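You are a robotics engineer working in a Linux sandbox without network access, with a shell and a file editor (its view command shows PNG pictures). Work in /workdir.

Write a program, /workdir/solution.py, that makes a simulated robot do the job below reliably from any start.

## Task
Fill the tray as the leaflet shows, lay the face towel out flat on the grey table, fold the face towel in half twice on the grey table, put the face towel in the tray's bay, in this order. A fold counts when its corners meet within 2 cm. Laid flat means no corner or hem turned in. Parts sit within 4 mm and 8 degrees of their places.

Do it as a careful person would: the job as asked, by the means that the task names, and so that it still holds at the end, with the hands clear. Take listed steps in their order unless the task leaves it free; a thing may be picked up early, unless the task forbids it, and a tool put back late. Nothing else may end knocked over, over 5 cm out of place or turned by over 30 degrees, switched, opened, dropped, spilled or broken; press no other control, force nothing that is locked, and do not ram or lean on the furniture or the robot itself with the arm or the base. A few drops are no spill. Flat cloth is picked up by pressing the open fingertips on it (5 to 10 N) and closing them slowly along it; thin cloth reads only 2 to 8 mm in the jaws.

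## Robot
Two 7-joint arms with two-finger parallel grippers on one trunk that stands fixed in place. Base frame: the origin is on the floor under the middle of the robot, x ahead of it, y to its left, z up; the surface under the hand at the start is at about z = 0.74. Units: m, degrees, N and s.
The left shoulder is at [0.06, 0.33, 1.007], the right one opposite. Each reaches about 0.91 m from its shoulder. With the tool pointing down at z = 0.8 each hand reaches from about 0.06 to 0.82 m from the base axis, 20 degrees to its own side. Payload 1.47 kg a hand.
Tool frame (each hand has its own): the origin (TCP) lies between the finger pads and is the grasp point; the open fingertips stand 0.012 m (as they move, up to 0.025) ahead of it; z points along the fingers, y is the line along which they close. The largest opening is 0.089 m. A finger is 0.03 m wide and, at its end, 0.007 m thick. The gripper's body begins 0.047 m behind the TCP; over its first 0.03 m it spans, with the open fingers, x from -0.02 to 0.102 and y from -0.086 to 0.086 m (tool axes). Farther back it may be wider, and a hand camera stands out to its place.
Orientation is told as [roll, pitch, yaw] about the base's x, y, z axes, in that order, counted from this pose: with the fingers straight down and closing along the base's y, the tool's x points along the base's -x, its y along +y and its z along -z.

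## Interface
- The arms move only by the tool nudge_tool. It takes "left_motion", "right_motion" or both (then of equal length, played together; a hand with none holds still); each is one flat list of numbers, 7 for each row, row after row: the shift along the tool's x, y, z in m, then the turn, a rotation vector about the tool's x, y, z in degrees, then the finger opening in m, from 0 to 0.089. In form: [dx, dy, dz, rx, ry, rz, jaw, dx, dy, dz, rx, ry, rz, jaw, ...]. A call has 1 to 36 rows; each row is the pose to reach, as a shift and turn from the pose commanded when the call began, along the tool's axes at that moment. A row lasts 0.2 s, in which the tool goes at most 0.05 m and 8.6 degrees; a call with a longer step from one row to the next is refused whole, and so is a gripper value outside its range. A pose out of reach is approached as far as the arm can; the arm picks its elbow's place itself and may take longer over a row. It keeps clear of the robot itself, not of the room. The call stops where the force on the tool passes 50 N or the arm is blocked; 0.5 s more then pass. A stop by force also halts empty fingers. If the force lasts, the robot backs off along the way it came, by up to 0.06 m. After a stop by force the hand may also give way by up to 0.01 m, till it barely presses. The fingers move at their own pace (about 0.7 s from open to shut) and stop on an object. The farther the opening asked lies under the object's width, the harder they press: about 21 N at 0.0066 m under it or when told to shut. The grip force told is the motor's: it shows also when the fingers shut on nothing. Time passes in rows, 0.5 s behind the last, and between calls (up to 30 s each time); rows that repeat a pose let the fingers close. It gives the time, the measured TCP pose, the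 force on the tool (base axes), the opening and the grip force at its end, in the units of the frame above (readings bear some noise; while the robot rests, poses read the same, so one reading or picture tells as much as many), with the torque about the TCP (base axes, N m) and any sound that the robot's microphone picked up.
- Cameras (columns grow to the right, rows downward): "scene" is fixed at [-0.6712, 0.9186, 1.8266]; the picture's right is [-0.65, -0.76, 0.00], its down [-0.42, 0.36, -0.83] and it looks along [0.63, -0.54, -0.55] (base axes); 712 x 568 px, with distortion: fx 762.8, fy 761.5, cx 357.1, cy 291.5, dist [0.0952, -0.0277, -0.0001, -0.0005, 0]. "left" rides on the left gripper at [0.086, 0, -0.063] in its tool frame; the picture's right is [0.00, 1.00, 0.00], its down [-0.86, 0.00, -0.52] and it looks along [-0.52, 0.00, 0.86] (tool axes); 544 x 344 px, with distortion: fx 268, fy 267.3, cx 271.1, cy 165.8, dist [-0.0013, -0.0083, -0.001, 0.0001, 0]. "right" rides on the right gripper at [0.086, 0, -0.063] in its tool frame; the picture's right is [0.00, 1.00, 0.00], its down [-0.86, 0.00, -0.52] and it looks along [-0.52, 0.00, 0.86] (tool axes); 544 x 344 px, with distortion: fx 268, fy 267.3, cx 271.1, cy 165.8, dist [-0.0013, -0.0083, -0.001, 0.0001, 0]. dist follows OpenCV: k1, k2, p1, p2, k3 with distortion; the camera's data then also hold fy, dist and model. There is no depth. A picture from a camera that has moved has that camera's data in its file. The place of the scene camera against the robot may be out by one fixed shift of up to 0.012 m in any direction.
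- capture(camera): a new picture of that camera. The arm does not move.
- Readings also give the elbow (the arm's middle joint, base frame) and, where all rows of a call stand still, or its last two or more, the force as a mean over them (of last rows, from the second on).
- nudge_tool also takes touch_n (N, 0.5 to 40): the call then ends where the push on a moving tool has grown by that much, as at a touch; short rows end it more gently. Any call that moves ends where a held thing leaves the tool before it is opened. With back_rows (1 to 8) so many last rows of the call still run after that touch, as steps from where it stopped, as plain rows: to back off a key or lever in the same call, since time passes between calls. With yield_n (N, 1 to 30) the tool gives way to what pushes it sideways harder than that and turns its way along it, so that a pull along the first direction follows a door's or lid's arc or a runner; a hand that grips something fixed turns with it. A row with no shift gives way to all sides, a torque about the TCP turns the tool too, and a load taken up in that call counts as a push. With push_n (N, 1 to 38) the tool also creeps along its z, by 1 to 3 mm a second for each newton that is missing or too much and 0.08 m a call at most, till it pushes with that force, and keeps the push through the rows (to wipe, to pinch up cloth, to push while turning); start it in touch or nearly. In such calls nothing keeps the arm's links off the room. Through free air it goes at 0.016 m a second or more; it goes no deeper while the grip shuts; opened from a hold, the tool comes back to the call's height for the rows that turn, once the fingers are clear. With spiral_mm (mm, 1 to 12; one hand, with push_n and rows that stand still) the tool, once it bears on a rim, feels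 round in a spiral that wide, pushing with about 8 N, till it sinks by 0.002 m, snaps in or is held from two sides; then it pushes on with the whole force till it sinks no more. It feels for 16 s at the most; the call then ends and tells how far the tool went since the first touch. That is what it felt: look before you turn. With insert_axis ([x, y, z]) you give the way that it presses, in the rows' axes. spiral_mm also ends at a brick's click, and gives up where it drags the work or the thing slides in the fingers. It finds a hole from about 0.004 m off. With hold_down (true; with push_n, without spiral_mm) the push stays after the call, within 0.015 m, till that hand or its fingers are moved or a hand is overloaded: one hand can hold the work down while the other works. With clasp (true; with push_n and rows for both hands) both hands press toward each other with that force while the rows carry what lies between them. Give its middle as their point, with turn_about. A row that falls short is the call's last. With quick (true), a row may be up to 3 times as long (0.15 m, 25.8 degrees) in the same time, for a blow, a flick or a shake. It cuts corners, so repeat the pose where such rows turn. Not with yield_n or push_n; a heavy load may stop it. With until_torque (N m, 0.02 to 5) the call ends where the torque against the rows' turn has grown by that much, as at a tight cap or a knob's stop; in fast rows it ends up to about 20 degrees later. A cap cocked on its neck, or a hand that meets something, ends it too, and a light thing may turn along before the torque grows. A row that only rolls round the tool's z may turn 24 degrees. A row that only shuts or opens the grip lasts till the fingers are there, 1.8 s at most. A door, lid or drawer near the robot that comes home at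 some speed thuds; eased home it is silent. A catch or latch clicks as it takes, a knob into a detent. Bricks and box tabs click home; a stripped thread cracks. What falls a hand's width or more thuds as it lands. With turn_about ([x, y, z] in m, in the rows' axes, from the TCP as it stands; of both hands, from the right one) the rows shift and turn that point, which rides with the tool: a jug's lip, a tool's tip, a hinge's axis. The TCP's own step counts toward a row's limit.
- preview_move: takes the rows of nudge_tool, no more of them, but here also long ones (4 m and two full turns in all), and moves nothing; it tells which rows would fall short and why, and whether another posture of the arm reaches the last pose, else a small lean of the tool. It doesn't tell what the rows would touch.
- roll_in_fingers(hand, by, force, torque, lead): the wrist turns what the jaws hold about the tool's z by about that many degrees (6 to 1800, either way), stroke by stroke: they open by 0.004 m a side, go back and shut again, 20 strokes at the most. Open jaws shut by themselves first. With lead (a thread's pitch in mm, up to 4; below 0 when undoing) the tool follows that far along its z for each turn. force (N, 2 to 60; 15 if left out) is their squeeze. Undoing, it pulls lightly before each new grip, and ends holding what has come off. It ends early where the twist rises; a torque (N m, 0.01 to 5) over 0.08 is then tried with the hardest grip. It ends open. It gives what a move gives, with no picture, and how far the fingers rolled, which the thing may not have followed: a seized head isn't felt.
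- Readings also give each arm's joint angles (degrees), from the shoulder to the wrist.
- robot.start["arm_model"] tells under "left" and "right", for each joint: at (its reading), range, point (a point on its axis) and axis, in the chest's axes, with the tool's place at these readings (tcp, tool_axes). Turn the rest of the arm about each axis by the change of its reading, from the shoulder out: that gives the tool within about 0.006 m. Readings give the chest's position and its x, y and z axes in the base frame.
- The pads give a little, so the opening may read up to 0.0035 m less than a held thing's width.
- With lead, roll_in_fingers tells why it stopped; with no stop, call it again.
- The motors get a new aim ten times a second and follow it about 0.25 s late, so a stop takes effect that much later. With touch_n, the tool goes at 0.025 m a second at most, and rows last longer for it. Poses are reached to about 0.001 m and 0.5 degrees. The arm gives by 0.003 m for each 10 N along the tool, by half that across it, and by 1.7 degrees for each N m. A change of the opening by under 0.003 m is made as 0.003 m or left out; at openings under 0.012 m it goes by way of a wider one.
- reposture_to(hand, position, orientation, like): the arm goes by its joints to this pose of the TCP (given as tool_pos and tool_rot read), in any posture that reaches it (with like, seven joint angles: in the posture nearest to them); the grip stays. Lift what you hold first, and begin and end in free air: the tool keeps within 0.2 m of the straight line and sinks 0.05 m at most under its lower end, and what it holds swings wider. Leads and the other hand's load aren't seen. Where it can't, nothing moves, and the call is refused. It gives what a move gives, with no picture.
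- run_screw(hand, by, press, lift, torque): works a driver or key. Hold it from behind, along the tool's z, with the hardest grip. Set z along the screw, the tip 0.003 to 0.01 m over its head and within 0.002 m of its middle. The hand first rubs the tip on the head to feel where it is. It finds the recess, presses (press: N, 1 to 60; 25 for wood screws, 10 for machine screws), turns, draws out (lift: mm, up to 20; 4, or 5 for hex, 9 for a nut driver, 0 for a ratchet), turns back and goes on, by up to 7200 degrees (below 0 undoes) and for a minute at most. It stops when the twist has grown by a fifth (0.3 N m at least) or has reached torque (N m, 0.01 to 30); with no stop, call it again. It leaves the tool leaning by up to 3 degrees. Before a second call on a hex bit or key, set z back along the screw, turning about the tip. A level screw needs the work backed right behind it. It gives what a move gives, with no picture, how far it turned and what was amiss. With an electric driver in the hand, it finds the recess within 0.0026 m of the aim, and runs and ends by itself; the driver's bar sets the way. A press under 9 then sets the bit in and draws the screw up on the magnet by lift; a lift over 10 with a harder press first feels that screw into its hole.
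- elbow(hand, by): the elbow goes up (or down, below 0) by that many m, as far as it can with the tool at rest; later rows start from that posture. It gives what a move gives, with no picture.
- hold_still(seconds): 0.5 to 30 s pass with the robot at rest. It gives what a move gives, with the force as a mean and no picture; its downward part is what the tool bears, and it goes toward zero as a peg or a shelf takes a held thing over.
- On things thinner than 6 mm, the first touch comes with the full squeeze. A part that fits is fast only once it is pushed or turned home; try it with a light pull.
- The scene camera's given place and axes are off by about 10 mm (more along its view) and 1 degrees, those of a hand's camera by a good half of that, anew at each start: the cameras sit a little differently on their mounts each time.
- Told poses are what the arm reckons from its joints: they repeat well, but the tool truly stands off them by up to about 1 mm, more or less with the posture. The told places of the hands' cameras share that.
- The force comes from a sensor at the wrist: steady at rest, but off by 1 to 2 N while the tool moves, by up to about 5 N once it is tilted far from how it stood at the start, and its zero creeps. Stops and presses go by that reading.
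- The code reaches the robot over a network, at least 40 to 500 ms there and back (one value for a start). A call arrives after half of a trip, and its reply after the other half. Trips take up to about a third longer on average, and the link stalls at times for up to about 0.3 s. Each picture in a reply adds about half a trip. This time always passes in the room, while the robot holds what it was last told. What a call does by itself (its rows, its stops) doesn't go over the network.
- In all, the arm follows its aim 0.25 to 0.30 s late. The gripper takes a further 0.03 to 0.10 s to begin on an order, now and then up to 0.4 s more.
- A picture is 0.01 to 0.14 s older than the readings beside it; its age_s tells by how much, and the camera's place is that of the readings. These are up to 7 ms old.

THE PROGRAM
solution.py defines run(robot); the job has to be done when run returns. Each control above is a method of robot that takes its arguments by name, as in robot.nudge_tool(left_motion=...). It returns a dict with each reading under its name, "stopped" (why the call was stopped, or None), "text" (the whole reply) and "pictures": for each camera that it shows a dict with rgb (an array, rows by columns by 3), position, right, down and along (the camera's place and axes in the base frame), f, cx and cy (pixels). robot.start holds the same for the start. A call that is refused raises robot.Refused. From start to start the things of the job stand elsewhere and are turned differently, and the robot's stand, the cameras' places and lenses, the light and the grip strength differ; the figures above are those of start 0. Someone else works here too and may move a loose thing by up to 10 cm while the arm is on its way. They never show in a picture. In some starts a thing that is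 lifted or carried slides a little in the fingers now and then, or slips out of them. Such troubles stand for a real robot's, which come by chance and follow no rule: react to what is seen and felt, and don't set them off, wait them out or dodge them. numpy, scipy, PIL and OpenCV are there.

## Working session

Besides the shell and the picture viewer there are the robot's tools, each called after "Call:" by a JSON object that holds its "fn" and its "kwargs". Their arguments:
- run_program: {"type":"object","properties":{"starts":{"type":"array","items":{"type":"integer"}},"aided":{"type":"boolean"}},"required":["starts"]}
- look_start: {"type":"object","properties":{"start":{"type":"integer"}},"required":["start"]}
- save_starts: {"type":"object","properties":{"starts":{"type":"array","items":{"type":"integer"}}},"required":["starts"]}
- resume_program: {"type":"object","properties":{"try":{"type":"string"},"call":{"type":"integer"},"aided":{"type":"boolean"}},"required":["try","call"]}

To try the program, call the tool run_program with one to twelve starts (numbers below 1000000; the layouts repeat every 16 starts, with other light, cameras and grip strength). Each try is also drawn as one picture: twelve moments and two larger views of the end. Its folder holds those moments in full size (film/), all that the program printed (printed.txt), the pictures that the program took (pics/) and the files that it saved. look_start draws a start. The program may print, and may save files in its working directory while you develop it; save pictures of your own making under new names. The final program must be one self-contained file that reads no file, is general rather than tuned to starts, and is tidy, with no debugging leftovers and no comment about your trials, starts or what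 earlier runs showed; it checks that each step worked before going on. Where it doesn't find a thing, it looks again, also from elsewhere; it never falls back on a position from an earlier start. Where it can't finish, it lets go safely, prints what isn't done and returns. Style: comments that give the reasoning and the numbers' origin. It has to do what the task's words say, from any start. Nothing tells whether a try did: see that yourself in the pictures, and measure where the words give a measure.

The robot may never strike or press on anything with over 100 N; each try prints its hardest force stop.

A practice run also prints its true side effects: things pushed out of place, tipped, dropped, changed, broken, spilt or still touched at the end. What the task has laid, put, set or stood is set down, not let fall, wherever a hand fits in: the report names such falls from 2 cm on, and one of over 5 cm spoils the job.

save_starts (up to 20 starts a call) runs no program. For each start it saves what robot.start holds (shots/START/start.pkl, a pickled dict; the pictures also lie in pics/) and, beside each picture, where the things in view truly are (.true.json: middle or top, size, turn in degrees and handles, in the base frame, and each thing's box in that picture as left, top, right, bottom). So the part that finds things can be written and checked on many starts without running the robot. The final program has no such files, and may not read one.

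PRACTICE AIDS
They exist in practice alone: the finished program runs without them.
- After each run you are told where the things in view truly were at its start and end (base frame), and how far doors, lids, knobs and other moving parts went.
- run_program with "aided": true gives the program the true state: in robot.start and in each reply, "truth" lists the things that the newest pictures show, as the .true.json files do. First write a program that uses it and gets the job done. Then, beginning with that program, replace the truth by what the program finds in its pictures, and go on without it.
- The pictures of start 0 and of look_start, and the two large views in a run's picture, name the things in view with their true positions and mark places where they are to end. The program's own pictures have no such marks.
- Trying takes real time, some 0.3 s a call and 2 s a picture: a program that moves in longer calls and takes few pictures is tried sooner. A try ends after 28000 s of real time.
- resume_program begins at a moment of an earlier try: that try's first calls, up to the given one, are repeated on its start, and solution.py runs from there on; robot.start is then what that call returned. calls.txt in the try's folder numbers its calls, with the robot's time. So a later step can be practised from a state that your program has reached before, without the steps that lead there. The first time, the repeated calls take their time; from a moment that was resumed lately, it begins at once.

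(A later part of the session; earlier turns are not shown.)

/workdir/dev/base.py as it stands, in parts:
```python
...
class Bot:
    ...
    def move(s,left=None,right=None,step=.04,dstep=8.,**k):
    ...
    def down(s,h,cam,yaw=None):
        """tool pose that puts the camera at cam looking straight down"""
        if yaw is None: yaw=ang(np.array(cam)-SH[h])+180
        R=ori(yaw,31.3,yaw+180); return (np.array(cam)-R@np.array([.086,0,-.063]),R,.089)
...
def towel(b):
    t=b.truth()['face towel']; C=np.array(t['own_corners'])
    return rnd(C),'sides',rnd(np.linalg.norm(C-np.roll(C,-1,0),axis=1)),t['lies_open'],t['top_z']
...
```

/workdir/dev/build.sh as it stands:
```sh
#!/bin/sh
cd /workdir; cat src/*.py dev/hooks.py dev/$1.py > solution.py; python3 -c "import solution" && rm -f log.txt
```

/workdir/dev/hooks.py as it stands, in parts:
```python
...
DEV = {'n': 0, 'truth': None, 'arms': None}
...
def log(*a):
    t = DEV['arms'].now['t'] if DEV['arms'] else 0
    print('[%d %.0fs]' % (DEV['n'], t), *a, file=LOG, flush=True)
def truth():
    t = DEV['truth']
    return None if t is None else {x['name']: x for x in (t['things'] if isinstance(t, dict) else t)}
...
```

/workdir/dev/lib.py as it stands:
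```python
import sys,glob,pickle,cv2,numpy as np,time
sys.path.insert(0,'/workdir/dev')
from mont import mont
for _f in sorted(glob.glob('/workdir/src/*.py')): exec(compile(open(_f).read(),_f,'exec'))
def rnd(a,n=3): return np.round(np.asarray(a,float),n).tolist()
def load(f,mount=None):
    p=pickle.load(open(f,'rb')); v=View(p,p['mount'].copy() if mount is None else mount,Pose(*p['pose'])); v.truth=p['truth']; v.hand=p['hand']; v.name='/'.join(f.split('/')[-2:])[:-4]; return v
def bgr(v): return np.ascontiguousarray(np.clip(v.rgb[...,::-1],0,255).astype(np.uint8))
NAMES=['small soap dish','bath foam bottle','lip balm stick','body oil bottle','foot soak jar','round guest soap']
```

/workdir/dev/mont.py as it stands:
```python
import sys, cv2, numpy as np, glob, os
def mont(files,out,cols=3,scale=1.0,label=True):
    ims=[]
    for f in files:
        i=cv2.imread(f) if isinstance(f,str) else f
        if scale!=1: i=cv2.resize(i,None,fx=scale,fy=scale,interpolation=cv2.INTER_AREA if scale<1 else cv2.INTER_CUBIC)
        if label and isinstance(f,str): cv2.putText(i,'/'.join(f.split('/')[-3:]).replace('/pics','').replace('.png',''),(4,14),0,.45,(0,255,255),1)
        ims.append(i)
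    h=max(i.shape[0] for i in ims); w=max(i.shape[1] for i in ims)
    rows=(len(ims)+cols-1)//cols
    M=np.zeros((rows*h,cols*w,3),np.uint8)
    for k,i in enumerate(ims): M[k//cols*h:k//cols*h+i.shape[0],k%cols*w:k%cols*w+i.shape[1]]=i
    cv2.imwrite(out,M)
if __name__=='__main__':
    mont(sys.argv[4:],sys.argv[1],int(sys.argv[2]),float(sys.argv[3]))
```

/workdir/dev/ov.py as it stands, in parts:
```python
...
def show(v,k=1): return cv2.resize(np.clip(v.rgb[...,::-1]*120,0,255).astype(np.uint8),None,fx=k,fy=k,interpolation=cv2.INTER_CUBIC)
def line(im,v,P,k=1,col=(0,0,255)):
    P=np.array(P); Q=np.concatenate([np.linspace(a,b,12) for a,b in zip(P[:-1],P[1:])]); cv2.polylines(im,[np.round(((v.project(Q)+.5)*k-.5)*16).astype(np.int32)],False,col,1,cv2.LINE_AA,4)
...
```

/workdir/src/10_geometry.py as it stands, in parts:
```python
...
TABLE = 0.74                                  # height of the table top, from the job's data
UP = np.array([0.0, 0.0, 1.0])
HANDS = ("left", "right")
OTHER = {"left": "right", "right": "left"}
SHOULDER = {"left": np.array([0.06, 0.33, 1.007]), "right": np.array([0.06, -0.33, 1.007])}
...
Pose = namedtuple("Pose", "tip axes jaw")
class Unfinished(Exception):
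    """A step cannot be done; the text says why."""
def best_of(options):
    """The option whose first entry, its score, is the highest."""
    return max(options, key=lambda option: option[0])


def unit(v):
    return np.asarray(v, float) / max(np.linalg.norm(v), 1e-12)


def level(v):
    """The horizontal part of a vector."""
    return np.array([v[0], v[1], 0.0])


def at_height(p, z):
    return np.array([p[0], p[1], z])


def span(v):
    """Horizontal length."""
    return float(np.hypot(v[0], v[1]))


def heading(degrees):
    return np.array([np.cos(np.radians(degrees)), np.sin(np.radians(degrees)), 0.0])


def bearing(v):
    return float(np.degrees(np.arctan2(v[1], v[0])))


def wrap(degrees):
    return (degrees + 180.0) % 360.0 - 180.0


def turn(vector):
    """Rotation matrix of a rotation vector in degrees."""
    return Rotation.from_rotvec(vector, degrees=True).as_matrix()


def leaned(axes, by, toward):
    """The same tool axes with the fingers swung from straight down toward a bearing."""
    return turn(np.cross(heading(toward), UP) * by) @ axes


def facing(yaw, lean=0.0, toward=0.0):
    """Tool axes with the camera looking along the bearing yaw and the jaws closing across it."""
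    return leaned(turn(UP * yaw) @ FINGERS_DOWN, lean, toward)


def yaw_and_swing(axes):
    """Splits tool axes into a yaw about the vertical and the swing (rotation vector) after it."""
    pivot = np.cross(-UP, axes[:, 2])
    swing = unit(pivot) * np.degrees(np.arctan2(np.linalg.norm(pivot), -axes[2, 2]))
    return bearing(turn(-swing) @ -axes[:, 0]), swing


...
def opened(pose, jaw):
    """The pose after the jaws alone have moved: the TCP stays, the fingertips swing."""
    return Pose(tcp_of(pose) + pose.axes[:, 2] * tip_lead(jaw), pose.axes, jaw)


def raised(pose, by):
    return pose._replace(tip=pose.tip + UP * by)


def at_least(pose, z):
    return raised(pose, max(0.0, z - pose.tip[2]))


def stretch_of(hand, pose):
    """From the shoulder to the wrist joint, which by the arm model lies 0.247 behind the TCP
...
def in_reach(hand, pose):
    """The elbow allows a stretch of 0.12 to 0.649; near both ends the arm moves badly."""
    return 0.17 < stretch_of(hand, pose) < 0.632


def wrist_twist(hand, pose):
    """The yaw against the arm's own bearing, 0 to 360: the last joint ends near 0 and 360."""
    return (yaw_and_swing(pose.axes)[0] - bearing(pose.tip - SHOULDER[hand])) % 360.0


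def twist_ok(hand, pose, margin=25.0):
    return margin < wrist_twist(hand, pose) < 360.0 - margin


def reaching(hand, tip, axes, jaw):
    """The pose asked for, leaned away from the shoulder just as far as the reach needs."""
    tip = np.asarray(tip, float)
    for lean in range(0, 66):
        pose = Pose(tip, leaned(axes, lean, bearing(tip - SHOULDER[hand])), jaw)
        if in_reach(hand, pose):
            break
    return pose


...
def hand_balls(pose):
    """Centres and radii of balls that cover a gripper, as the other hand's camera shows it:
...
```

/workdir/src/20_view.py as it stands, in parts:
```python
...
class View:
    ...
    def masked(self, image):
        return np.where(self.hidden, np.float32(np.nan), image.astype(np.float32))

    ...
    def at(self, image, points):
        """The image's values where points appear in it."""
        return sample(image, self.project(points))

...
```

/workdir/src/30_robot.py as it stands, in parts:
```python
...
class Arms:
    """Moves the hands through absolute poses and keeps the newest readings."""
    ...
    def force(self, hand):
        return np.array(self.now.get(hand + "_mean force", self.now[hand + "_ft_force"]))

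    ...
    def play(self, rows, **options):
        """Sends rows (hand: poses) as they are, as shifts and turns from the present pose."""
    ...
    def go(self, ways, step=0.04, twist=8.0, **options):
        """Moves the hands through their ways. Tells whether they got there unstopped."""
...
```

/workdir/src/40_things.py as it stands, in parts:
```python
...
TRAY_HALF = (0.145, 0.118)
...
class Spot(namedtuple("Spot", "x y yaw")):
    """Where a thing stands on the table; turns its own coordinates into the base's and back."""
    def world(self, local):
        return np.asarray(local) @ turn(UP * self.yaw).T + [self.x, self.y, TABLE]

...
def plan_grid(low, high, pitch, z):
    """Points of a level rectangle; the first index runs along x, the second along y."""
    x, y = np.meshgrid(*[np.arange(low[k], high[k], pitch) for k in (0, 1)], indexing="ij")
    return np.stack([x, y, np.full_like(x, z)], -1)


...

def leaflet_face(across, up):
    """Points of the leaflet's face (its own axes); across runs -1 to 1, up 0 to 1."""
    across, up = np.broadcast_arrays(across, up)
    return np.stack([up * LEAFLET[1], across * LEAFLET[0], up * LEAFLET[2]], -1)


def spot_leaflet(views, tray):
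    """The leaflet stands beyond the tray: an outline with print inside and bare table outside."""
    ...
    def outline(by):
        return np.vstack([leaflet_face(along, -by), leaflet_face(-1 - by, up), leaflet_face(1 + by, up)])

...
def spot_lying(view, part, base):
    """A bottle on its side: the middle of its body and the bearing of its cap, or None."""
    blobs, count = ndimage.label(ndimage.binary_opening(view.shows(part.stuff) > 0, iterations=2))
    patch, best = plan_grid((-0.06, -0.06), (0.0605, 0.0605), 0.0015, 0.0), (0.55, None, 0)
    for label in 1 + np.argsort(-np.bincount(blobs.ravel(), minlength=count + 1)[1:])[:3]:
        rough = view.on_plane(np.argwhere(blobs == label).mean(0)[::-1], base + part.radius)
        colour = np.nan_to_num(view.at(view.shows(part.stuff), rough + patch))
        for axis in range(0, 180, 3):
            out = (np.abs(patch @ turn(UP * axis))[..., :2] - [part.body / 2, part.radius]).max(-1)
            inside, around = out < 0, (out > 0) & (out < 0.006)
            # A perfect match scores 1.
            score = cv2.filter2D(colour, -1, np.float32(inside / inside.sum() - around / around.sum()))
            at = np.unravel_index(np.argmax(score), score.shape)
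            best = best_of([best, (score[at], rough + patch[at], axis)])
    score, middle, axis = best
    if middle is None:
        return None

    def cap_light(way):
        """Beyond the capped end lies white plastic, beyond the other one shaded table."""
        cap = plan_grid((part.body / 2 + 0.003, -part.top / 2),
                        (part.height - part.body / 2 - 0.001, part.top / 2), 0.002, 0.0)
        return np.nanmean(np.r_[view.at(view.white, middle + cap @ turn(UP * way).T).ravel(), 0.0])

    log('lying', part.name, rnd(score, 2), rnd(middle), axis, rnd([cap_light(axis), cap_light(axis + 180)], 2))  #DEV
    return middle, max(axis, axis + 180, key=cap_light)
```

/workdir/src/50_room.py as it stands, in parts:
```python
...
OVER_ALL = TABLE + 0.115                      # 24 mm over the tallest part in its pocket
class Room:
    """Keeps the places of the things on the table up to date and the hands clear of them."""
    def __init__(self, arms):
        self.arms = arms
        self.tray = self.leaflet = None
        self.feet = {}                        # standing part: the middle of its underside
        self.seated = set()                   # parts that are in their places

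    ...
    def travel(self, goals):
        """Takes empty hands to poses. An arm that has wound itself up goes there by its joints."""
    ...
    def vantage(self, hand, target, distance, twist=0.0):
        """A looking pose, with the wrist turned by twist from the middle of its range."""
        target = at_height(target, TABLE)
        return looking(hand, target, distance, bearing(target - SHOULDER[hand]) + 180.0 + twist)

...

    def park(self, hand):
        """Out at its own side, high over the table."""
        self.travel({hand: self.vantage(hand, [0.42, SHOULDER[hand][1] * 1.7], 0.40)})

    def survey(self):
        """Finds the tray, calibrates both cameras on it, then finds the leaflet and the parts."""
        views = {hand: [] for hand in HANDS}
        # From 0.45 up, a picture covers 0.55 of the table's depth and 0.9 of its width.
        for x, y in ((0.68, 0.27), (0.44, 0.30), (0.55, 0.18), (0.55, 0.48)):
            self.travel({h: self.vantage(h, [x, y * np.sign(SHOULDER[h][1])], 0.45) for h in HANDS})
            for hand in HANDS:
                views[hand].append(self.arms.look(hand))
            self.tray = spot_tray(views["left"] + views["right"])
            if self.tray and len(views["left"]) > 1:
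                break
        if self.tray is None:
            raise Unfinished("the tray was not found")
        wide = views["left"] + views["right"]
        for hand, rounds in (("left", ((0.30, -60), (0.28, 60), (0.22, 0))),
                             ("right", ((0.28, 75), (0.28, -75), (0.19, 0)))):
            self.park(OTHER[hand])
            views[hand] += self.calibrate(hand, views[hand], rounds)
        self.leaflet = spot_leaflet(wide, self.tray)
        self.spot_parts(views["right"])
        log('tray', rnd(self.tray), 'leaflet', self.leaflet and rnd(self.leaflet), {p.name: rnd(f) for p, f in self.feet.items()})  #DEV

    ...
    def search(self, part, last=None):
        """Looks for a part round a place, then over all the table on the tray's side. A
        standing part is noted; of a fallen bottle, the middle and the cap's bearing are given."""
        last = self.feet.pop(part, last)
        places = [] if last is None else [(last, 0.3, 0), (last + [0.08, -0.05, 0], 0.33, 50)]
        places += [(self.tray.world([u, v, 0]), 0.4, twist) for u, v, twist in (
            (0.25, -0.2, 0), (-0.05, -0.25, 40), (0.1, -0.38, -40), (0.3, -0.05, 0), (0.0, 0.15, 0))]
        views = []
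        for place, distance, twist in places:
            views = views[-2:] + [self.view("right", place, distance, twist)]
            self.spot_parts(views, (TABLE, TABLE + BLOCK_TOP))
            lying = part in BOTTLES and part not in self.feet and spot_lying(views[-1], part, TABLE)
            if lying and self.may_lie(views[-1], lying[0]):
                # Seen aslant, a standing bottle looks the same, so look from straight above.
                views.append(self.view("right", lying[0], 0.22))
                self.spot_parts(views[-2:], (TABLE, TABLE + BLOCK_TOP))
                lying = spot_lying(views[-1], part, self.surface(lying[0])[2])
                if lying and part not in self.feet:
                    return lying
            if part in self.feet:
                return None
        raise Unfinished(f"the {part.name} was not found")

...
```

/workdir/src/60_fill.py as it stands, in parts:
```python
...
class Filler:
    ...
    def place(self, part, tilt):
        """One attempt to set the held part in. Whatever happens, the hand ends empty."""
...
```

```bash
cd /workdir; tail -22 runs/015_start9/log.txt | cut -c1-200; echo; sed -n 4,40p runs/015_start12/log.txt | cut -c1-200; grep -h "stand up\|TEXT\|STOP" runs/015_start{1,14}/log.txt | cut -c1-170
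```

```text
[67 146s] seen foot soak jar [0.853, -0.281, 0.74] share 0.94 true-est [1.5, -1.2, 0.0] tilt 0 yaw -176
[72 154s] track 95 [-0.36, 0.24, -0.18]
[72 154s] in hand foot soak jar [0.652, -0.258, 0.796] share 0.00 true-est [2.6, 0.6, 0.4] tilt 1 yaw -173
[74 158s] touch [0.4, 0.0, 8.2]
[75 160s] touch [0.6, 0.5, -0.6]
[78 163s] placed foot soak jar [0.653, -0.256, 0.746] share 0.94 true-est [1.1, -0.9, 0.0] tilt 0 vs seat [1.1, 1.2, 0.0]
[88 186s] lying lip balm 0.79 [0.512, -0.488, 0.75] 159 [1.2, 0.84]
[90 189s] lying lip balm 0.83 [0.51, -0.487, 0.75] 159 [1.07, 0.77]
[90 189s] ---- laid down lip balm
[91 192s] TEXT right hand out of reach, approached as far as the arm can: row 9 (row 9: the arm is stretched; short by 0.012 m and 1.0 degrees) [5.6, 62.4, -70.7, 24.8, -111.7, -78.0, 166.5]
[92 194s] TEXT right hand out of reach, approached as far as the arm can: row 2 (row 2: the arm is stretched; short by 0.024 m and 1.0 degrees) [9.1, 63.8, -82.6, 30.4, -100.8, -79.9, 162.8]
[97 203s] lying lip balm 0.8 [0.511, -0.488, 0.75] 159 [1.21, 0.86]
[99 207s] lying lip balm 0.8 [0.51, -0.488, 0.75] 159 [1.06, 0.84]
[99 207s] stand up 0.015 [0.51, -0.488, 0.754] [0.76, -0.29, -0.57] [0.508, -0.426, 0.764] [-0.56, 0.12, -0.82]
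[111 231s] plan lip balm 0.015 0
[113 235s] seen lip balm [0.503, -0.425, 0.74] share 1.00 true-est [1.8, -1.2, -0.1] tilt 0 yaw 168
[117 242s] STOP stopped in row 9 (right hand): the held thing left the tool; the commanded pose is now the measured one
[117 242s] LOST lip balm {'name': 'lip balm stick', 'centre': [0.529, -0.322, 0.75], 'size': [0.02, 0.02, 0.062], 'yaw': -126.0, 'tilt': 90, 'foot_top_z': [0.738, 0.762]}
[121 247s] lying lip balm 0.77 [0.531, -0.324, 0.75] 144 [1.11, 0.76]
[123 250s] lying lip balm 0.79 [0.532, -0.324, 0.75] 141 [0.79, 0.84]
[123 250s] stand up 0.0124 [0.532, -0.324, 0.75] [-0.39, 0.31, -0.87] [0.504, -0.486, 0.764] [0.82, -0.29, -0.5]
[145 299s] UNFINISHED the lip balm was not found

[20 50s] plan soap dish 0.015 0
[22 56s] seen soap dish [0.448, -0.49, 0.74] share 1.00 true-est [0.8, 0.7, -0.2] tilt 0 yaw 158
[27 64s] track 100 [0.67, -0.26, 0.09]
[27 64s] in hand soap dish [0.552, -0.184, 0.796] share 0.00 true-est [-1.5, 1.1, -0.4] tilt 1 yaw -163
[29 69s] touch [0.1, 0.3, 0.1]
[32 72s] placed soap dish [0.552, -0.184, 0.746] share 1.00 true-est [0.3, 0.1, -0.2] tilt 0 vs seat [-1.0, 0.1, 0.0]
[32 72s] plan soap 0.015 0
[34 74s] seen soap [0.62, -0.424, 0.74] share 1.00 true-est [0.4, 0.6, 0.2] tilt 0 yaw 171
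[38 81s] STOP stopped in row 8 (right hand): the held thing left the tool; the commanded pose is now the measured one
[38 81s] LOST soap {'name': 'round guest soap', 'centre': [0.603, -0.335, 0.76], 'size': [0.041, 0.041, 0.023], 'yaw': 98.0, 'tilt': 47, 'foot_top_z': [0.735, 0.786]}
[42 86s] plan soap -0.0041 0
[44 89s] seen soap [0.597, -0.336, 0.74] share 0.56 true-est [5.9, 0.8, 9.2] tilt 47 yaw 179
[46 91s] plan soap -0.0043 0
[48 94s] seen soap [0.597, -0.336, 0.74] share 0.53 true-est [5.8, 0.8, 9.2] tilt 47 yaw 179
[50 97s] plan soap -0.0041 0
[52 100s] seen soap [0.597, -0.336, 0.74] share 0.56 true-est [5.7, 1.3, 9.2] tilt 47 yaw 179
[54 102s] plan soap -0.0043 0
[56 106s] seen soap [0.597, -0.336, 0.74] share 0.59 true-est [5.9, 1.0, 9.2] tilt 47 yaw 179
[58 108s] plan soap -0.004 0
[60 111s] seen soap [0.597, -0.336, 0.74] share 0.56 true-est [5.7, 1.1, 9.2] tilt 47 yaw 179
[62 114s] plan soap -0.0039 0
[64 117s] seen soap [0.597, -0.336, 0.74] share 0.56 true-est [5.7, 1.0, 9.2] tilt 47 yaw 179
[66 120s] plan soap -0.0041 0
[68 123s] seen soap [0.605, -0.336, 0.74] share 0.56 true-est [-1.8, 1.1, 9.2] tilt 47 yaw 179
[70 125s] plan soap -0.0043 0
[72 128s] seen soap [0.597, -0.336, 0.74] share 0.56 true-est [6.0, 0.7, 9.2] tilt 47 yaw 179
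[74 131s] plan soap -0.0041 0
[76 134s] seen soap [0.597, -0.336, 0.74] share 0.56 true-est [5.9, 1.0, 9.2] tilt 47 yaw 179
[78 137s] plan soap -0.0039 0
[80 140s] seen soap [0.597, -0.336, 0.74] share 0.56 true-est [5.5, 1.1, 9.2] tilt 47 yaw 179
[82 142s] plan soap -0.0041 0
[84 145s] seen soap [0.597, -0.336, 0.74] share 0.56 true-est [5.8, 1.1, 9.2] tilt 47 yaw 179
[86 148s] plan soap -0.0043 0
[88 151s] seen soap [0.597, -0.336, 0.74] share 0.59 true-est [5.9, 0.9, 9.2] tilt 47 yaw 179
[90 154s] plan soap -0.0039 0
[92 157s] seen soap [0.597, -0.336, 0.74] share 0.56 true-est [5.7, 1.0, 9.2] tilt 47 yaw 179
[92 157s] UNFINISHED the soap could not be set into its place
[82 162s] stand up 0.0132 [0.405, -0.437, 0.75] [-0.15, -0.48, -0.87] [0.526, -0.436, 0.764] [0.84, -0.19, -0.5]
[146 284s] stand up 0.014 [0.405, -0.437, 0.754] [0.69, 0.45, -0.57] [0.404, -0.435, 0.773] [-0.55, 0.17, -0.82]
[70 140s] stand up 0.013 [0.407, -0.491, 0.75] [-0.46, -0.2, -0.87] [0.656, -0.488, 0.76] [0.84, -0.22, -0.5]
[76 158s] STOP stopped in row 8 (right hand): the arm was blocked (forearm on something outside); the commanded pose is now the measured one
[88 179s] STOP stopped in row 9 (right hand): the held thing left the tool; the commanded pose is now the measured one
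[121 235s] STOP stopped in row 4 (right hand): it sank and bears again, or is held from two sides; the commanded pose is now the measured one
[141 273s] STOP stopped in row 19 (right hand): the held thing left the tool; the commanded pose is now the measured one
[149 289s] stand up 0.0135 [0.416, -0.5, 0.75] [-0.33, -0.37, -0.87] [0.589, -0.487, 0.768] [0.83, -0.25, -0.5]
```

```bash
cd /workdir; python3 - <<'E'
def sub(f,a,b):
    s=open(f).read(); assert s.count(a)==1,(f,a,s.count(a)); open(f,'w').write(s.replace(a,b))
s=open('src/40_things.py').read()
i=s.index('    score, middle, axis = best\n')
s=s[:i]+'''    log('lying', part.name, rnd(best[0], 2), best[1] is not None and rnd(best[1]), best[2])  #DEV
    return None if best[1] is None else best[1:]


def cap_bearing(views, part, middle, axis):
    """Which end of a lying bottle is capped: white plastic lies beyond the colour there, and
    shaded table beyond the other. The hand shades some views, so all of them have a say."""
    cap = plan_grid((part.body / 2 + 0.003, -part.top / 2),
                    (part.height - part.body / 2 - 0.001, part.top / 2), 0.002, 0.0)
    one, other = (middle + cap @ turn(UP * way).T for way in (axis, axis + 180))
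    return axis + 180 * (sum(np.nansum(v.at(v.white, one) - v.at(v.white, other)) for v in views) < 0)
'''
s=s.replace('"""A bottle on its side: the middle of its body and the bearing of its cap, or None."""','"""A bottle on its side: the middle of its body and the bearing of its axis, or None."""')
s=s.replace('''def leaflet_face(''','''def spot_table_edge(views, tray):
    """The x of the table's near edge left of the tray: the first straight break in the grey."""
    grid = plan_grid((tray.x - 0.36, tray.y + 0.14), (tray.x - 0.10, tray.y + 0.6), 0.002, TABLE)
    breaks = np.zeros(len(grid) - 4)
    for view in views:
        light, strength = (view.at(view.masked(image), grid) for image in (view.light, view.strength))
        step = np.abs(np.log(light[4:] / light[:-4])) + np.abs(strength[4:] - strength[:-4])
        # The share of the line, as far as it is in sight, along which light or colour jump.
        breaks = np.maximum(breaks, np.sum(step > 0.15, 1) / np.maximum(np.isfinite(step).sum(1), 100))
    lines = ndimage.label(breaks > 0.8)[0]
    return float(grid[2:-2, 0, 0][lines == lines.max()].mean()) if lines.any() else None


def leaflet_face(''')
open('src/40_things.py','w').write(s)
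sub('src/50_room.py','''                if lying and part not in self.feet:
                    return lying
''','''                if lying and part not in self.feet:
                    return lying[0], cap_bearing(views, part, *lying)
''')
sub('src/10_geometry.py','''    """The pose asked for, leaned away from the shoulder just as far as the reach needs."""
    tip = np.asarray(tip, float)
    for lean in range(0, 66):
        pose = Pose(tip, leaned(axes, lean, bearing(tip - SHOULDER[hand])), jaw)
        if in_reach(hand, pose):
            break
    return pose
''','''    """The pose asked for, leaned from or toward the shoulder just as far as the reach needs."""
    tip = np.asarray(tip, float)
    way = -1 if stretch_of(hand, Pose(tip, axes, jaw)) < 0.4 else 1
    for lean in range(0, 66):
        pose = Pose(tip, leaned(axes, way * lean, bearing(tip - SHOULDER[hand])), jaw)
        if in_reach(hand, pose):
            break
    return pose
''')
open('src/10_geometry.py','a').write('''
def hands_gap(one, other):
    (centres, radii), (others, their_radii) = hand_balls(one), hand_balls(other)
    return float((np.linalg.norm(centres[:, None] - others, axis=2) - radii[:, None] - their_radii).min())

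''')
E
cat > dev/t.py <<'E'
from lib import *
for d in sorted(glob.glob('runs/013_start*')):
    fs=sorted(glob.glob(d+'/p*.pkl')); last={h:load([f for f in fs if h in f][-1]).mount for h in HANDS}
    vs=[load(f,last['left' if 'left' in f else 'right']) for f in fs[:7]]
    T={}; [T.update(v.truth) for v in vs]; c=T['guest tray']['centre']
    e=spot_table_edge(vs,Spot(c[0],c[1],0)); print(d[5:],e and rnd(e-(c[0]-.185),4),[v.hand[0] for v in vs], [ (lambda e:e and rnd(e-(c[0]-.185),3))(spot_table_edge([v],Spot(c[0],c[1],0))) for v in vs])
E
python3 dev/t.py
```

```text
013_start1 -0.006 ['l', 'r', 'l', 'r', 'l', 'l', 'l'] [None, None, -0.006, None, None, None, None]
013_start10 -0.013 ['l', 'r', 'l', 'r', 'l', 'l', 'l'] [None, None, -0.019, -0.009, None, None, None]
013_start11 -0.014 ['l', 'r', 'l', 'r', 'l', 'l', 'l'] [None, None, -0.014, None, None, None, None]
013_start13 -0.005 ['l', 'r', 'l', 'r', 'l', 'l', 'l'] [None, None, -0.002, -0.007, None, None, None]
013_start15 -0.009 ['l', 'r', 'l', 'r', 'l', 'l', 'l'] [None, None, -0.009, None, None, None, None]
013_start2 -0.01 ['l', 'r', 'l', 'r', 'l', 'l', 'l'] [None, None, -0.011, -0.01, None, None, None]
013_start3 -0.003 ['l', 'r', 'l', 'r', 'l', 'l', 'l'] [None, None, -0.003, None, None, None, None]
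013_start4 0.01 ['l', 'r', 'l', 'r', 'l', 'l', 'l'] [None, None, 0.01, None, None, None, None]
013_start5 -0.008 ['l', 'r', 'l', 'r', 'l', 'l', 'l'] [None, None, -0.009, -0.008, None, None, None]
013_start7 -0.011 ['l', 'r', 'l', 'r', 'l', 'l', 'l'] [None, None, -0.011, -0.011, None, None, None]
013_start8 -0.01 ['l', 'r', 'l', 'r', 'l', 'l', 'l'] [None, None, -0.011, -0.009, None, None, None]
013_start9 -0.014 ['l', 'r', 'l', 'r', 'l', 'l', 'l'] [None, None, -0.017, -0.011, None, None, None]
```

```bash
cd /workdir; cat > dev/t.py <<'E'
from ov import *
ims=[]
for s in (4,10,11,9):
    d=f'runs/013_start{s}'
    fs=sorted(glob.glob(d+'/p*.pkl')); last={h:load([f for f in fs if h in f][-1]).mount for h in HANDS}
    vs=[load(f,last['left' if 'left' in f else 'right']) for f in fs[:7]]
    T={}; [T.update(v.truth) for v in vs]; c=T['guest tray']['centre']; e=c[0]-.185
    v=vs[2]; im=show(v,1.5); line(im,v,[[e,c[1]+.14,.74],[e,c[1]+.6,.74]],1.5); ims.append(im[250:]); print(rnd(v.mount,3), T['grey table'])
mont(ims,'tmp/m.png',2)
E
python3 dev/t.py
```

```text
[0.0, 0.0, 0.0, 0.0, 0.0, 0.0] {'name': 'grey table', 'top': [0.62, 0.059, 0.74], 'size': [1.34, 0.72], 'yaw': 90.0}
[0.0, 0.0, 0.0, 0.0, 0.0, 0.0] {'name': 'grey table', 'top': [0.62, 0.059, 0.74], 'size': [1.34, 0.72], 'yaw': 90.0}
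[0.0, 0.0, 0.0, 0.0, 0.0, 0.0] {'name': 'grey table', 'top': [0.62, 0.109, 0.74], 'size': [1.34, 0.72], 'yaw': 90.0}
[0.0, 0.0, 0.0, 0.0, 0.0, 0.0] {'name': 'grey table', 'top': [0.72, 0.059, 0.74], 'size': [1.34, 0.72], 'yaw': 90.0}
```

View /workdir/tmp/m.png

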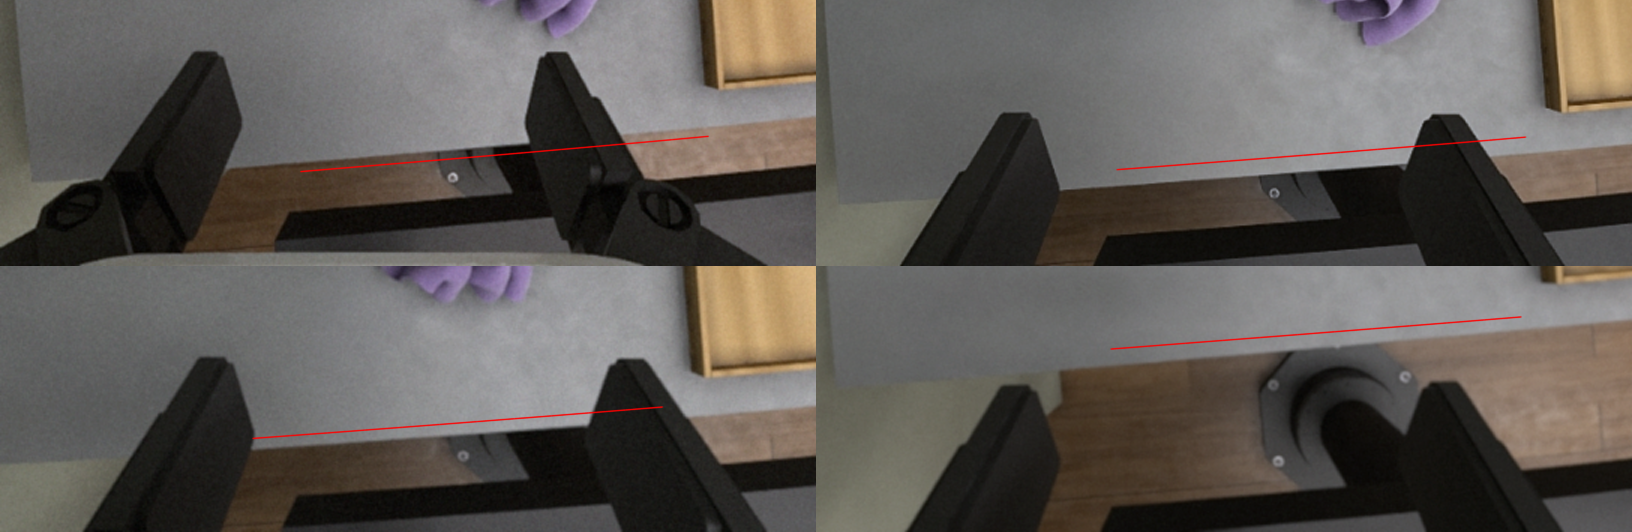

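```bash
cd /workdir; cat > src/45_cloth.py <<'E'

# ---------------------------------------------------------------------------------------
# Seeing the towel
# ---------------------------------------------------------------------------------------

SIDE, LAYER = 0.297, 0.006                    # the spread towel's side; the thickness of a layer

# A point of the outline that stands out. inward halves its angle; corner, 0 to 1, tells how
# much it looks like one of the towel's own corners and not like the end of a fold.
Vertex = namedtuple("Vertex", "point inward corner")


def fit_line(points):
    """A point of the best line through points, and its direction from the first to the last."""
    middle = points.mean(0)
    way = np.linalg.svd(points - middle, full_matrices=False)[2][0]
    return middle, way * np.sign(way @ (points[-1] - points[0]))


def meeting(one, other):
    """Where two level lines cross."""
    (a, u), (b, v) = one, other
    slant = np.cross(u, v)[2]
    return a + u * np.cross(b - a, v)[2] / (slant if abs(slant) > 1e-3 else 1e-3)


class Cloth:
    """The towel in views that differ by a shift of the camera. outline runs round it
    anticlockwise in 1 mm steps, or is None where they don't show it."""

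    def __init__(self, views, around):
        self.views, self.outline, pitch = views, None, 0.001
        grid = plan_grid(around[:2] - 0.33, around[:2] + 0.33, pitch, TABLE + LAYER / 2)
        # How purple a pixel is: 0 on the table, 1 on the towel. Half-way is the towel's edge.
        self.purple = [v.masked(np.clip(v.strength * np.cos(np.radians(v.hue - 63)) / 0.39, 0, 1)
                                * (np.abs(v.hue - 63) < 40)) for v in views]
        plans = [v.at(image, grid) for v, image in zip(views, self.purple)]
        plan = np.nan_to_num(np.fmin.reduce(plans))   # any view that sees past it rules it out
        solid = ndimage.binary_opening(ndimage.gaussian_filter(plan, 0.8) > 0.5)
        rims = cv2.findContours(np.uint8(solid), cv2.RETR_EXTERNAL, cv2.CHAIN_APPROX_NONE)[0]
        rim = max(rims, key=cv2.contourArea, default=None)
        if rim is None or cv2.contourArea(rim) * pitch ** 2 < 0.1 * SIDE ** 2:
            return
        self.share = cv2.contourArea(rim) * pitch ** 2 / SIDE ** 2
        points = ndimage.gaussian_filter1d(grid[rim[:, 0, 1], rim[:, 0, 0]], 1.0, axis=0, mode="wrap")
        if np.cross(points, np.roll(points, -1, 0))[:, 2].sum() < 0:
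            points = points[::-1]
        run = np.r_[0, np.cumsum(np.linalg.norm(np.diff(points, axis=0), axis=1))]
        self.outline = np.column_stack([np.interp(np.arange(0, run[-1], pitch), run, c) for c in points.T])
        self.middle = (self.outline.min(0) + self.outline.max(0)) / 2
        # The weave, freed from shading, for matching the views.
        self.weave = []
        for view in views:
            light = np.log(view.rgb.sum(2))
            fine = cv2.GaussianBlur(light, (0, 0), 0.7) - cv2.GaussianBlur(light, (0, 0), 3.0)
            self.weave.append(view.masked(fine / np.sqrt(cv2.GaussianBlur(fine ** 2, (0, 0), 3.0) + 1e-6)))

    def lift(self, point):
        """The point of the cloth that the view most nearly overhead shows at a place of the
        plan: along that ray, where a 16 mm patch of weave and outline agrees in all views."""
        seeing = [k for k, v in enumerate(self.views) if np.isfinite(v.at(self.purple[k], point))]
        first = min(seeing or [0], key=lambda k: span(self.views[k].place - point))
        eye, heights = self.views[first].place, TABLE + np.arange(-0.004, 0.08, 0.001)
        patch = point + plan_grid((-0.008, -0.008), (0.0081, 0.0081), 0.001, 0.0).reshape(-1, 3)
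        rays = eye + (patch - eye) * ((heights - eye[2]) / (point[2] - eye[2]))[:, None, None]
        weave, purple = (np.array([v.at(image, rays) for v, image in zip(self.views, images)])
                         for images in (self.weave, self.purple))
        misses = np.nan_to_num(((weave - weave[first]) * purple[first]) ** 2, nan=1.5)
        misses += np.nan_to_num(10 * (purple - purple[first]) ** 2)
        return rays[np.argmin(misses.sum((0, 2)))].mean(0)

    def stretch(self, first, last):
        return self.outline[np.arange(first, last) % len(self.outline)]

    def vertices(self):
        """Where the outline turns by 30 degrees or more within 20 mm to each side."""
        before, after = (np.roll(self.outline, k, 0) - self.outline for k in (20, -20))
        bend = np.degrees(np.arctan2(np.cross(after, before)[:, 2], -np.sum(before * after, 1)))
        found = []
        for k in np.flatnonzero((bend > 30) & (bend == ndimage.maximum_filter1d(bend, 41, mode="wrap"))):
            sides = self.stretch(k - 36, k - 5), self.stretch(k + 6, k + 37)
            lines = [fit_line(side) for side in sides]
            angle = np.degrees(np.arccos(np.clip(-lines[0][1] @ lines[1][1], -1, 1)))
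            crooked = max(np.abs(np.cross(s - a, u)[:, 2]).max() for s, (a, u) in zip(sides, lines))
            blunt = span(meeting(*lines) - self.outline[k])
            inward = unit(lines[1][1] - lines[0][1])
            near, far = (self.lift(self.outline[k] + inward * d) for d in (0.012, 0.028))
            # A corner is square, sharp, straight-sided and one layer high.
            odd = [(angle - 90) / 20, max(blunt - 0.002, 0) / 0.005, crooked / 0.004,
                   max(near[2] - TABLE - LAYER, 0) / 0.006, max(far[2] - TABLE - LAYER, 0) / 0.012]
            found.append(Vertex(near - inward * 0.012, inward, float(np.exp(-np.sum(np.square(odd)) / 2))))
            self.notes = getattr(self, 'notes', []) + [(angle, blunt * 1e3, crooked * 1e3, (near[2] - TABLE) * 1e3, (far[2] - TABLE) * 1e3)]  #DEV
        return found

    def quadrangle(self):
        """The corners of the four lines that the outline follows, anticlockwise from the near
        right one, and how far the outline strays from those lines."""
        box = cv2.boxPoints(cv2.minAreaRect(np.float32(self.outline[:, :2])))
        ends = sorted(np.argmin(np.linalg.norm(self.outline[:, :2] - b, axis=1)) for b in box)
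        ends.append(ends[0] + len(self.outline))
        if np.diff(ends).min() < 40:
            return None, 1.0
        sides = [self.stretch(a, b) for a, b in zip(ends, ends[1:])]
        lines = [fit_line(side[8:-8]) for side in sides]
        corners = np.array([meeting(lines[k - 1], lines[k]) for k in range(4)])
        stray = max(np.abs(np.cross(s - a, u)[:, 2]).max() for s, (a, u) in zip(sides, lines))
        stray = max(stray, *(span(c - s[0]) for c, s in zip(corners, sides)))
        return np.roll(corners, -np.argmin(corners[:, 0] + corners[:, 1]), 0), stray

    def flat(self):
        """The corners if it lies spread out, else None. Cloth does not stretch, so any fold,
        ridge or turned-in corner shows as a shorter side or a dent in the outline."""
        corners, stray = self.quadrangle()
        if corners is None:
            return None
        sides = np.linalg.norm(corners - np.roll(corners, 1, 0), axis=1)
        log('  quad', rnd(sides), 'stray %.4f share %.3f' % (stray, self.share))  #DEV
        return corners if stray < 0.007 and sides.min() > SIDE - 0.008 else None
E
cat > src/70_towel.py <<'E'

# ---------------------------------------------------------------------------------------
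# Handling the towel
# ---------------------------------------------------------------------------------------

AHEAD, LEFTWARD = np.eye(3)[:2]
INWARD = {"left": -LEFTWARD, "right": LEFTWARD}

# How a hand takes cloth: the inner finger comes down on it at point, the outer one beside it.
# inward runs from the outer finger to the inner one.
Nip = namedtuple("Nip", "point inward yaw jaw roll")


class Towel:
    """Looking at the towel, taking hold of it and letting it go."""

    def __init__(self, room):
        self.room, self.arms = room, room.arms
        self.place = np.array([room.edge + 0.2, room.tray.y + 0.33, TABLE])   # where to look first

    def views(self, target, distance, shifts):
        """Views of the left hand, all turned alike so that they match well."""
        first = self.room.vantage("left", target + np.r_[shifts[0], 0.0], distance)
        self.room.travel({"left": first, "right": self.room.parking("right")})
        views = [self.arms.look("left")]
        for shift in shifts[1:]:
            self.arms.go({"left": first._replace(tip=first.tip + np.r_[np.subtract(shift, shifts[0]), 0.0])})
            views.append(self.arms.look("left"))
        return views

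    def look(self, distance=0.34):
        """The towel from around its middle. The shifts also look past the fingers."""
        for attempt in range(6):
            shifts = np.array([[0.03, 0.05], [-0.08, 0.0], [0.03, -0.05]]) * distance / 0.34
            cloth = Cloth(self.views(self.place, distance, shifts), self.place)
            if cloth.outline is None:         # look farther along the table, then over the tray
                self.place = self.place + LEFTWARD * (0.2, -0.45, 0.25)[attempt % 3]
                continue
            off, self.place = span(cloth.middle - self.place), at_height(cloth.middle, TABLE)
            if off < 0.07:
                return cloth
        raise Unfinished("the towel was not found")

    def poised(self, hand, nip):
        """The pose in which a nip's fingers meet the cloth. The roll lowers the outer finger."""
        axes = facing(nip.yaw, nip.roll, bearing(nip.inward))
        pose = reaching(hand, nip.point - nip.inward * nip.jaw / 2, axes, nip.jaw)
        across = pose.axes[:, 1] * np.sign(pose.axes[:, 1] @ nip.inward)
        return pose._replace(tip=nip.point - across * nip.jaw / 2)

    def pinch(self, hand, nip):
        """From above the nip: presses the fingertips down and shuts them while the hand shifts
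        so that the inner finger stays. The outer one scoops the edge up, and the cloth beyond
        does not move. Tells whether the jaws hold cloth."""
        pose = self.poised(hand, nip)
        self.arms.go({hand: raised(pose, 0.02)}, step=0.025)
        self.arms.go({hand: pose._replace(tip=at_height(pose.tip, TABLE - 0.008))}, step=0.005, touch_n=3.0)
        here = self.arms.pose(hand)
        tcp = [opened(here, jaw) for jaw in np.r_[np.linspace(nip.jaw, 0.004, 7)[1:], 0.0, 0.0]]
        rows = [p._replace(tip=p.tip + nip.inward * (nip.jaw - max(p.jaw, 0.004)) / 2) for p in tcp]
        self.arms.play({hand: rows}, push_n=7.0)   # the middle of the 5 to 10 N that cloth needs
        self.arms.shut[hand] = True
        log('  pinch', hand, 'touch %.4f end %.4f w %.4f' % (here.tip[2] - TABLE, self.arms.pose(hand).tip[2] - TABLE, self.arms.width(hand)), devtowel(self.arms, hand))  #DEV
        return self.holds(hand)

    def holds(self, hand):
        return self.arms.shut[hand] and self.arms.width(hand) > 0.0012   # cloth reads 2 mm or more

    def take(self, nips):
        """Brings hands over their nips and pinches one after the other."""
        self.room.travel({hand: at_least(self.poised(hand, nip), OVER_ALL) for hand, nip in nips.items()})
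        return all(self.pinch(hand, nip) for hand, nip in nips.items())

    def carry(self, ways, step=0.025, **options):
        """Moves hands that hold cloth through ways of (tip, axes). Tells if they still hold it."""
        ways = {hand: [reaching(hand, tip, axes, 0.0) for tip, axes in way] for hand, way in ways.items()}
        self.arms.go(ways, step, 6.0, **options)
        return all(self.holds(hand) for hand in ways)

    def let_go(self, hands, away):
        """Opens the jaws and lifts them, a little toward the side where the held edge belongs."""
        for hand in hands:
            self.arms.shut[hand] = False
        self.arms.play({hand: [opened(self.arms.pose(hand), 0.04)] * 2 for hand in hands})
        ways = {}
        for hand in hands:
            here = self.arms.pose(hand)
            ways[hand] = [at_least(here._replace(tip=here.tip + away * 0.02), z) for z in (TABLE + 0.05, OVER_ALL)]
            ways[hand] = [reaching(hand, *pose) for pose in ways[hand]]
        self.arms.go(ways, step=0.02)

    def trail(self):
        """Hangs the towel from the left hand, which undoes its crumples, and draws it out
        along the table. It hangs 0.42 long at most: its diagonal."""
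        start = np.array([self.room.edge + 0.19, self.room.tray.y + TRAY_HALF[1] + 0.10, TABLE])
        here, axes = self.arms.pose("left"), facing(180)
        self.carry({"left": [(here.tip + UP * 0.12, here.axes), (start + UP * 0.45, axes)]}, 0.03)
        if self.holds("left"):
            self.carry({"left": [(start + [0, 0.37, 0.05], axes), (start + [0, 0.46, 0.012], axes)]})
        self.let_go(["left"], LEFTWARD)
        self.place = start + LEFTWARD * 0.27


class Spreader(Towel):
    """Lays the towel flat. Hung between two points of its hem, a sheet falls into two plain
    layers, and then its corners show. Hung between two neighbouring corners, it falls into one."""

    SLANT = 20.0                              # the fingers point inward, as the cloth pulls them

    def nips(self, hand, vertex):
        """The two ways round to pinch a vertex. 28 mm in, a corner is wider than the finger."""
        point = vertex.point + vertex.inward * 0.028
        return [Nip(point, vertex.inward, bearing(vertex.inward) + by, 0.05, 6.0) for by in (90, -90)]

    def awkward(self, hand, nip):
        """0 for an easy nip, 1 or more where the hand has no room or reach or would miss the table."""
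        pose = self.poised(hand, nip)
        gap = min(self.room.gap(*hand_balls(raised(pose, h))) for h in (0.0, 0.05))
        if (not twist_ok(hand, pose) or gap < 0.003
                or nip.point[0] - nip.inward[0] * nip.jaw < self.room.edge - 0.005):
            return 9.0
        return (np.linalg.norm(yaw_and_swing(pose.axes)[1]) / 30) ** 2

    def hoist(self, nips):
        """The ways (tip, axes) from two nips to where the towel hangs across the table."""
        left, right = (nips[hand].point for hand in HANDS)
        line, width = bearing(left - right), max(span(left - right) - 0.015, 0.19)
        first = level(left + right) / 2
        last = np.array([self.room.edge + 0.2, self.room.tray.y + TRAY_HALF[1] + 0.24, 0.0])
        ways = {hand: [] for hand in HANDS}
        for f, height in ((0.0, 0.07), (0.15, 0.18), (0.4, 0.28), (0.7, 0.34), (1.0, 0.35)):
            now = line + f * wrap(90 - line)
            for hand, side in zip(HANDS, (0, 180)):
                # The jaws come to close across the line between the hands, by the least turn.
                yaw = nips[hand].yaw + f * wrap(90 - line) - f * wrap(2 * (nips[hand].yaw - line)) / 2
                tip = first + f * (last - first) + heading(now + side) * width / 2
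                ways[hand].append((at_height(tip, TABLE + height),
                                   facing(yaw, self.SLANT * min(1, 0.5 + f), now + side + 180)))
        return ways

    def best_pair(self, vertices):
        """The score and nips of the best two vertices to lift."""
        options = [(-9.0, None)]
        easy = {hand: [(v, nip, self.awkward(hand, nip)) for v in vertices for nip in self.nips(hand, v)]
                for hand in HANDS}
        for one, left, left_cost in easy["left"]:
            for other, right, right_cost in easy["right"]:
                apart, line = span(one.point - other.point), bearing(one.point - other.point)
                # Corners over a side apart are opposite ones: they leave the other two in one place.
                score = (one.corner + other.corner - left_cost - right_cost
                         - (wrap(line - 90) / 180) ** 2 - 4 * max(0.0, SIDE - 0.02 - apart)
                         - max(0.0, apart - SIDE - 0.02) * (1 + 14 * one.corner * other.corner))
                if apart > 0.17 and abs(wrap(line - 90)) < 110 and score > -0.5:
                    options.append((score, {"left": left, "right": right}))
        for score, nips in sorted(options, key=lambda option: -option[0]):
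            if nips is None or self.workable(nips):
                return score, nips

    def workable(self, nips):
        poses = {hand: [self.poised(hand, nips[hand])] + [reaching(hand, *w, 0.0) for w in way]
                 for hand, way in self.hoist(nips).items()}
        for hand in HANDS:
            twists = [wrist_twist(hand, pose) for pose in poses[hand]]
            if not all(twist_ok(hand, p, 30) for p in poses[hand]) or np.abs(np.diff(twists)).max() > 120:
                return False
        return min(map(hands_gap, poses["left"], poses["right"])) > 0.015

    def spread(self, nips):
        """Lifts the towel by two nips, pulls it taut and lays it down toward the robot."""
        ways = self.hoist(nips)
        axes = {hand: ways[hand][-1][1] for hand in HANDS}
        middle = (ways["left"][-1][0] + ways["right"][-1][0]) / 2

        def both(points, width):
            return {hand: [(p - INWARD[hand] * width / 2, axes[hand]) for p in points] for hand in HANDS}

        def apart():
            return span(self.arms.pose("left").tip - self.arms.pose("right").tip)

        if not (self.take(nips) and self.carry(ways) and self.carry(both([middle], 0.42), 0.002, touch_n=3.0)):
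            return self.give_up()
        width = apart() - 0.006
        log('  stretched', rnd(apart()), rnd(self.arms.force('left'), 1), rnd(self.arms.force('right'), 1), [self.arms.width(h) for h in HANDS], devtowel(self.arms, 'left'))  #DEV
        # A hem needs no room beside it; under other lines the cloth may be wider than they are.
        y = self.room.tray.y + TRAY_HALF[1] + (0.195 if abs(width - 0.255) < 0.025 else 0.25)
        near = self.room.edge + 0.06
        far = min(self.room.depth(y - 0.17, y + 0.17) - 0.015, near + 0.34)
        way = np.array([[far, y, middle[2]], [far, y, TABLE + 0.30],
                        [near + 0.04, y, TABLE + 0.035], [near, y, TABLE + 0.012]])
        if not self.carry(both(way, width), 0.02):
            return self.give_up()
        self.let_go(HANDS, -AHEAD)
        self.place = np.array([near + 0.13, y, TABLE])

    def give_up(self):
        """A nip has missed or slipped: the hand that still holds sets the towel down."""
        log('  GIVE UP', [self.arms.width(h) for h in HANDS])  #DEV
        holding = [hand for hand in HANDS if self.holds(hand)]
        for hand in holding if len(holding) == 1 else []:
            self.let_go([OTHER[hand]], -INWARD[OTHER[hand]])
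            self.room.park(OTHER[hand])
            if self.arms.pose(hand).tip[2] > TABLE + 0.04:
                end = np.array([self.room.edge + 0.1, self.room.tray.y + 0.40, TABLE + 0.02])
                axes = facing(yaw_and_swing(self.arms.pose(hand).axes)[0])
                self.carry({hand: [(end + [0.12, 0, self.arms.pose(hand).tip[2] - end[2]], axes), (end, axes)]})
        self.let_go(holding or HANDS, -AHEAD)

    def run(self):
        """Gives the corners of the flat towel."""
        spreads = 0
        for _ in range(12):
            cloth = self.look()
            corners = cloth.flat()
            vertices = cloth.vertices()
            devcloth(cloth, vertices)  #DEV
            if corners is not None:
                return corners
            score, nips = self.best_pair(vertices)
            log('pair %.2f' % score, nips and {h: (rnd(n.point), round(n.yaw)) for h, n in nips.items()})  #DEV
            if nips and (score > 1.3 or (spreads < 3 and cloth.share > 0.42)):
                self.spread(nips)
                spreads += 1
                continue
            spreads = 0
            score, nip = best_of((v.corner + 2 * span(v.point - cloth.middle) - self.awkward("left", nip)
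                                  - 1e-3 * abs(wrap(nip.yaw - 180)), nip)
                                 for v in vertices for nip in self.nips("left", v))
            log('trail %.2f' % score, rnd(nip.point), round(nip.yaw))  #DEV
            if self.take({"left": nip}):
                self.trail()
            else:
                self.give_up()
        raise Unfinished("the towel could not be laid flat")
E
python3 - <<'E'
def sub(f,a,b):
    s=open(f).read(); assert s.count(a)==1,(f,a,s.count(a)); open(f,'w').write(s.replace(a,b))
sub('src/50_room.py','''    def park(self, hand):
        """Out at its own side, high over the table."""
        self.travel({hand: self.vantage(hand, [0.42, SHOULDER[hand][1] * 1.7], 0.40)})
''','''    def parking(self, hand):
        """Out at its own side, high over the table."""
        return self.vantage(hand, [0.42, SHOULDER[hand][1] * (2.0 if hand == "left" else 1.5)], 0.40)

    def park(self, hand):
        self.travel({hand: self.parking(hand)})

    def depth(self, right, left):
        """The x up to which the table is free of the leaflet between two values of y."""
        if self.leaflet is None:
            return self.edge + 0.37
        foot = self.leaflet.world(leaflet_face(np.linspace(-1, 1, 22), 0.0))
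        return min(foot[(foot[:, 1] > right) & (foot[:, 1] < left), 0], default=self.edge + 0.6)
''')
sub('src/50_room.py','''        self.tray = self.leaflet = None
''','''        self.tray = self.leaflet = self.edge = None
''')
sub('src/50_room.py','''        self.leaflet = spot_leaflet(wide, self.tray)
''','''        self.leaflet = spot_leaflet(wide, self.tray)
        self.edge = spot_table_edge(wide, self.tray)
''')
sub('src/50_room.py',"log('tray', rnd(self.tray),","log('tray', rnd(self.tray), 'edge', self.edge,")
open('dev/hooks.py','a').write('''
def true_corners():
    T=truth(); t=T and T.get('face towel'); return None if not t else np.array(t['own_corners'])
def devtowel(arms,hand):
    C=true_corners()
    if C is None: return ''
    d=C-arms.pose(hand).tip; k=np.argmin(np.linalg.norm(d,axis=1)); return 'corner%d %s'%(k,rnd(d[k]*1e3,0))
def devcloth(cloth,vertices=()):
    C=true_corners(); DEV['look']=DEV.get('look',0)+1
    log('LOOK',DEV['look'],'share %.2f'%cloth.share,'' if C is None else ('open',truth()['face towel']['lies_open'],'sides',rnd(np.linalg.norm(C-np.roll(C,1,0),axis=1))))
    v=cloth.views[1]; g=plan_grid(cloth.middle[:2]-.24,cloth.middle[:2]+.24,.0012,TABLE+.003)[::-1,::-1]
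    ims=[np.stack([w.at(w.masked(w.rgb[...,k]),g) for k in (2,1,0)],-1) for w in cloth.views]
    im=ims[1]
    for o in (ims[0],ims[2]): im=np.where(np.isnan(im),o,im)
    im=np.ascontiguousarray(np.clip(np.nan_to_num(im)*130,0,255).astype(np.uint8)); px=lambda p:(int((g[0,0,1]-p[1])/.0012),int((g[0,0,0]-p[0])/.0012))
    cv2.polylines(im,[np.array([px(p) for p in cloth.outline[::3]])],True,(0,255,0),1)
    for i,x in enumerate(vertices):
        cv2.line(im,px(x.point),px(x.point+x.inward*.028),(255,255,255),1); cv2.putText(im,'%.2f'%x.corner,tuple(np.array(px(x.point-x.inward*.018))+[-14,4]),0,.42,(0,0,0),1,cv2.LINE_AA)
        print(START,DEV['look'],rnd(cloth.notes[i],1),round(x.corner,2),None if C is None else round(1e3*min(span(c-x.point) for c in C)),file=open('vertices.txt','a'))
    for c in ([] if C is None else C): cv2.circle(im,px(c),4,(0,255,255),1)
    cv2.putText(im,'%d/%d %.2f'%(START,DEV['look'],cloth.share),(3,14),0,.5,(0,0,255),2); cv2.imwrite('look%02d.png'%DEV['look'],im)
''')
E
cat > dev/f1.py <<'E'
def run(robot):
    a=Arms(robot); DEV['truth']=robot.start.get('truth'); room=Room(a)
    try:
        room.survey(); log('flat',rnd(Spreader(room).run()))
    except Unfinished as e: print('UNFINISHED',e); log('UNFINISHED',e)
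E
sh dev/build.sh f1
```

```text
(no output)
```

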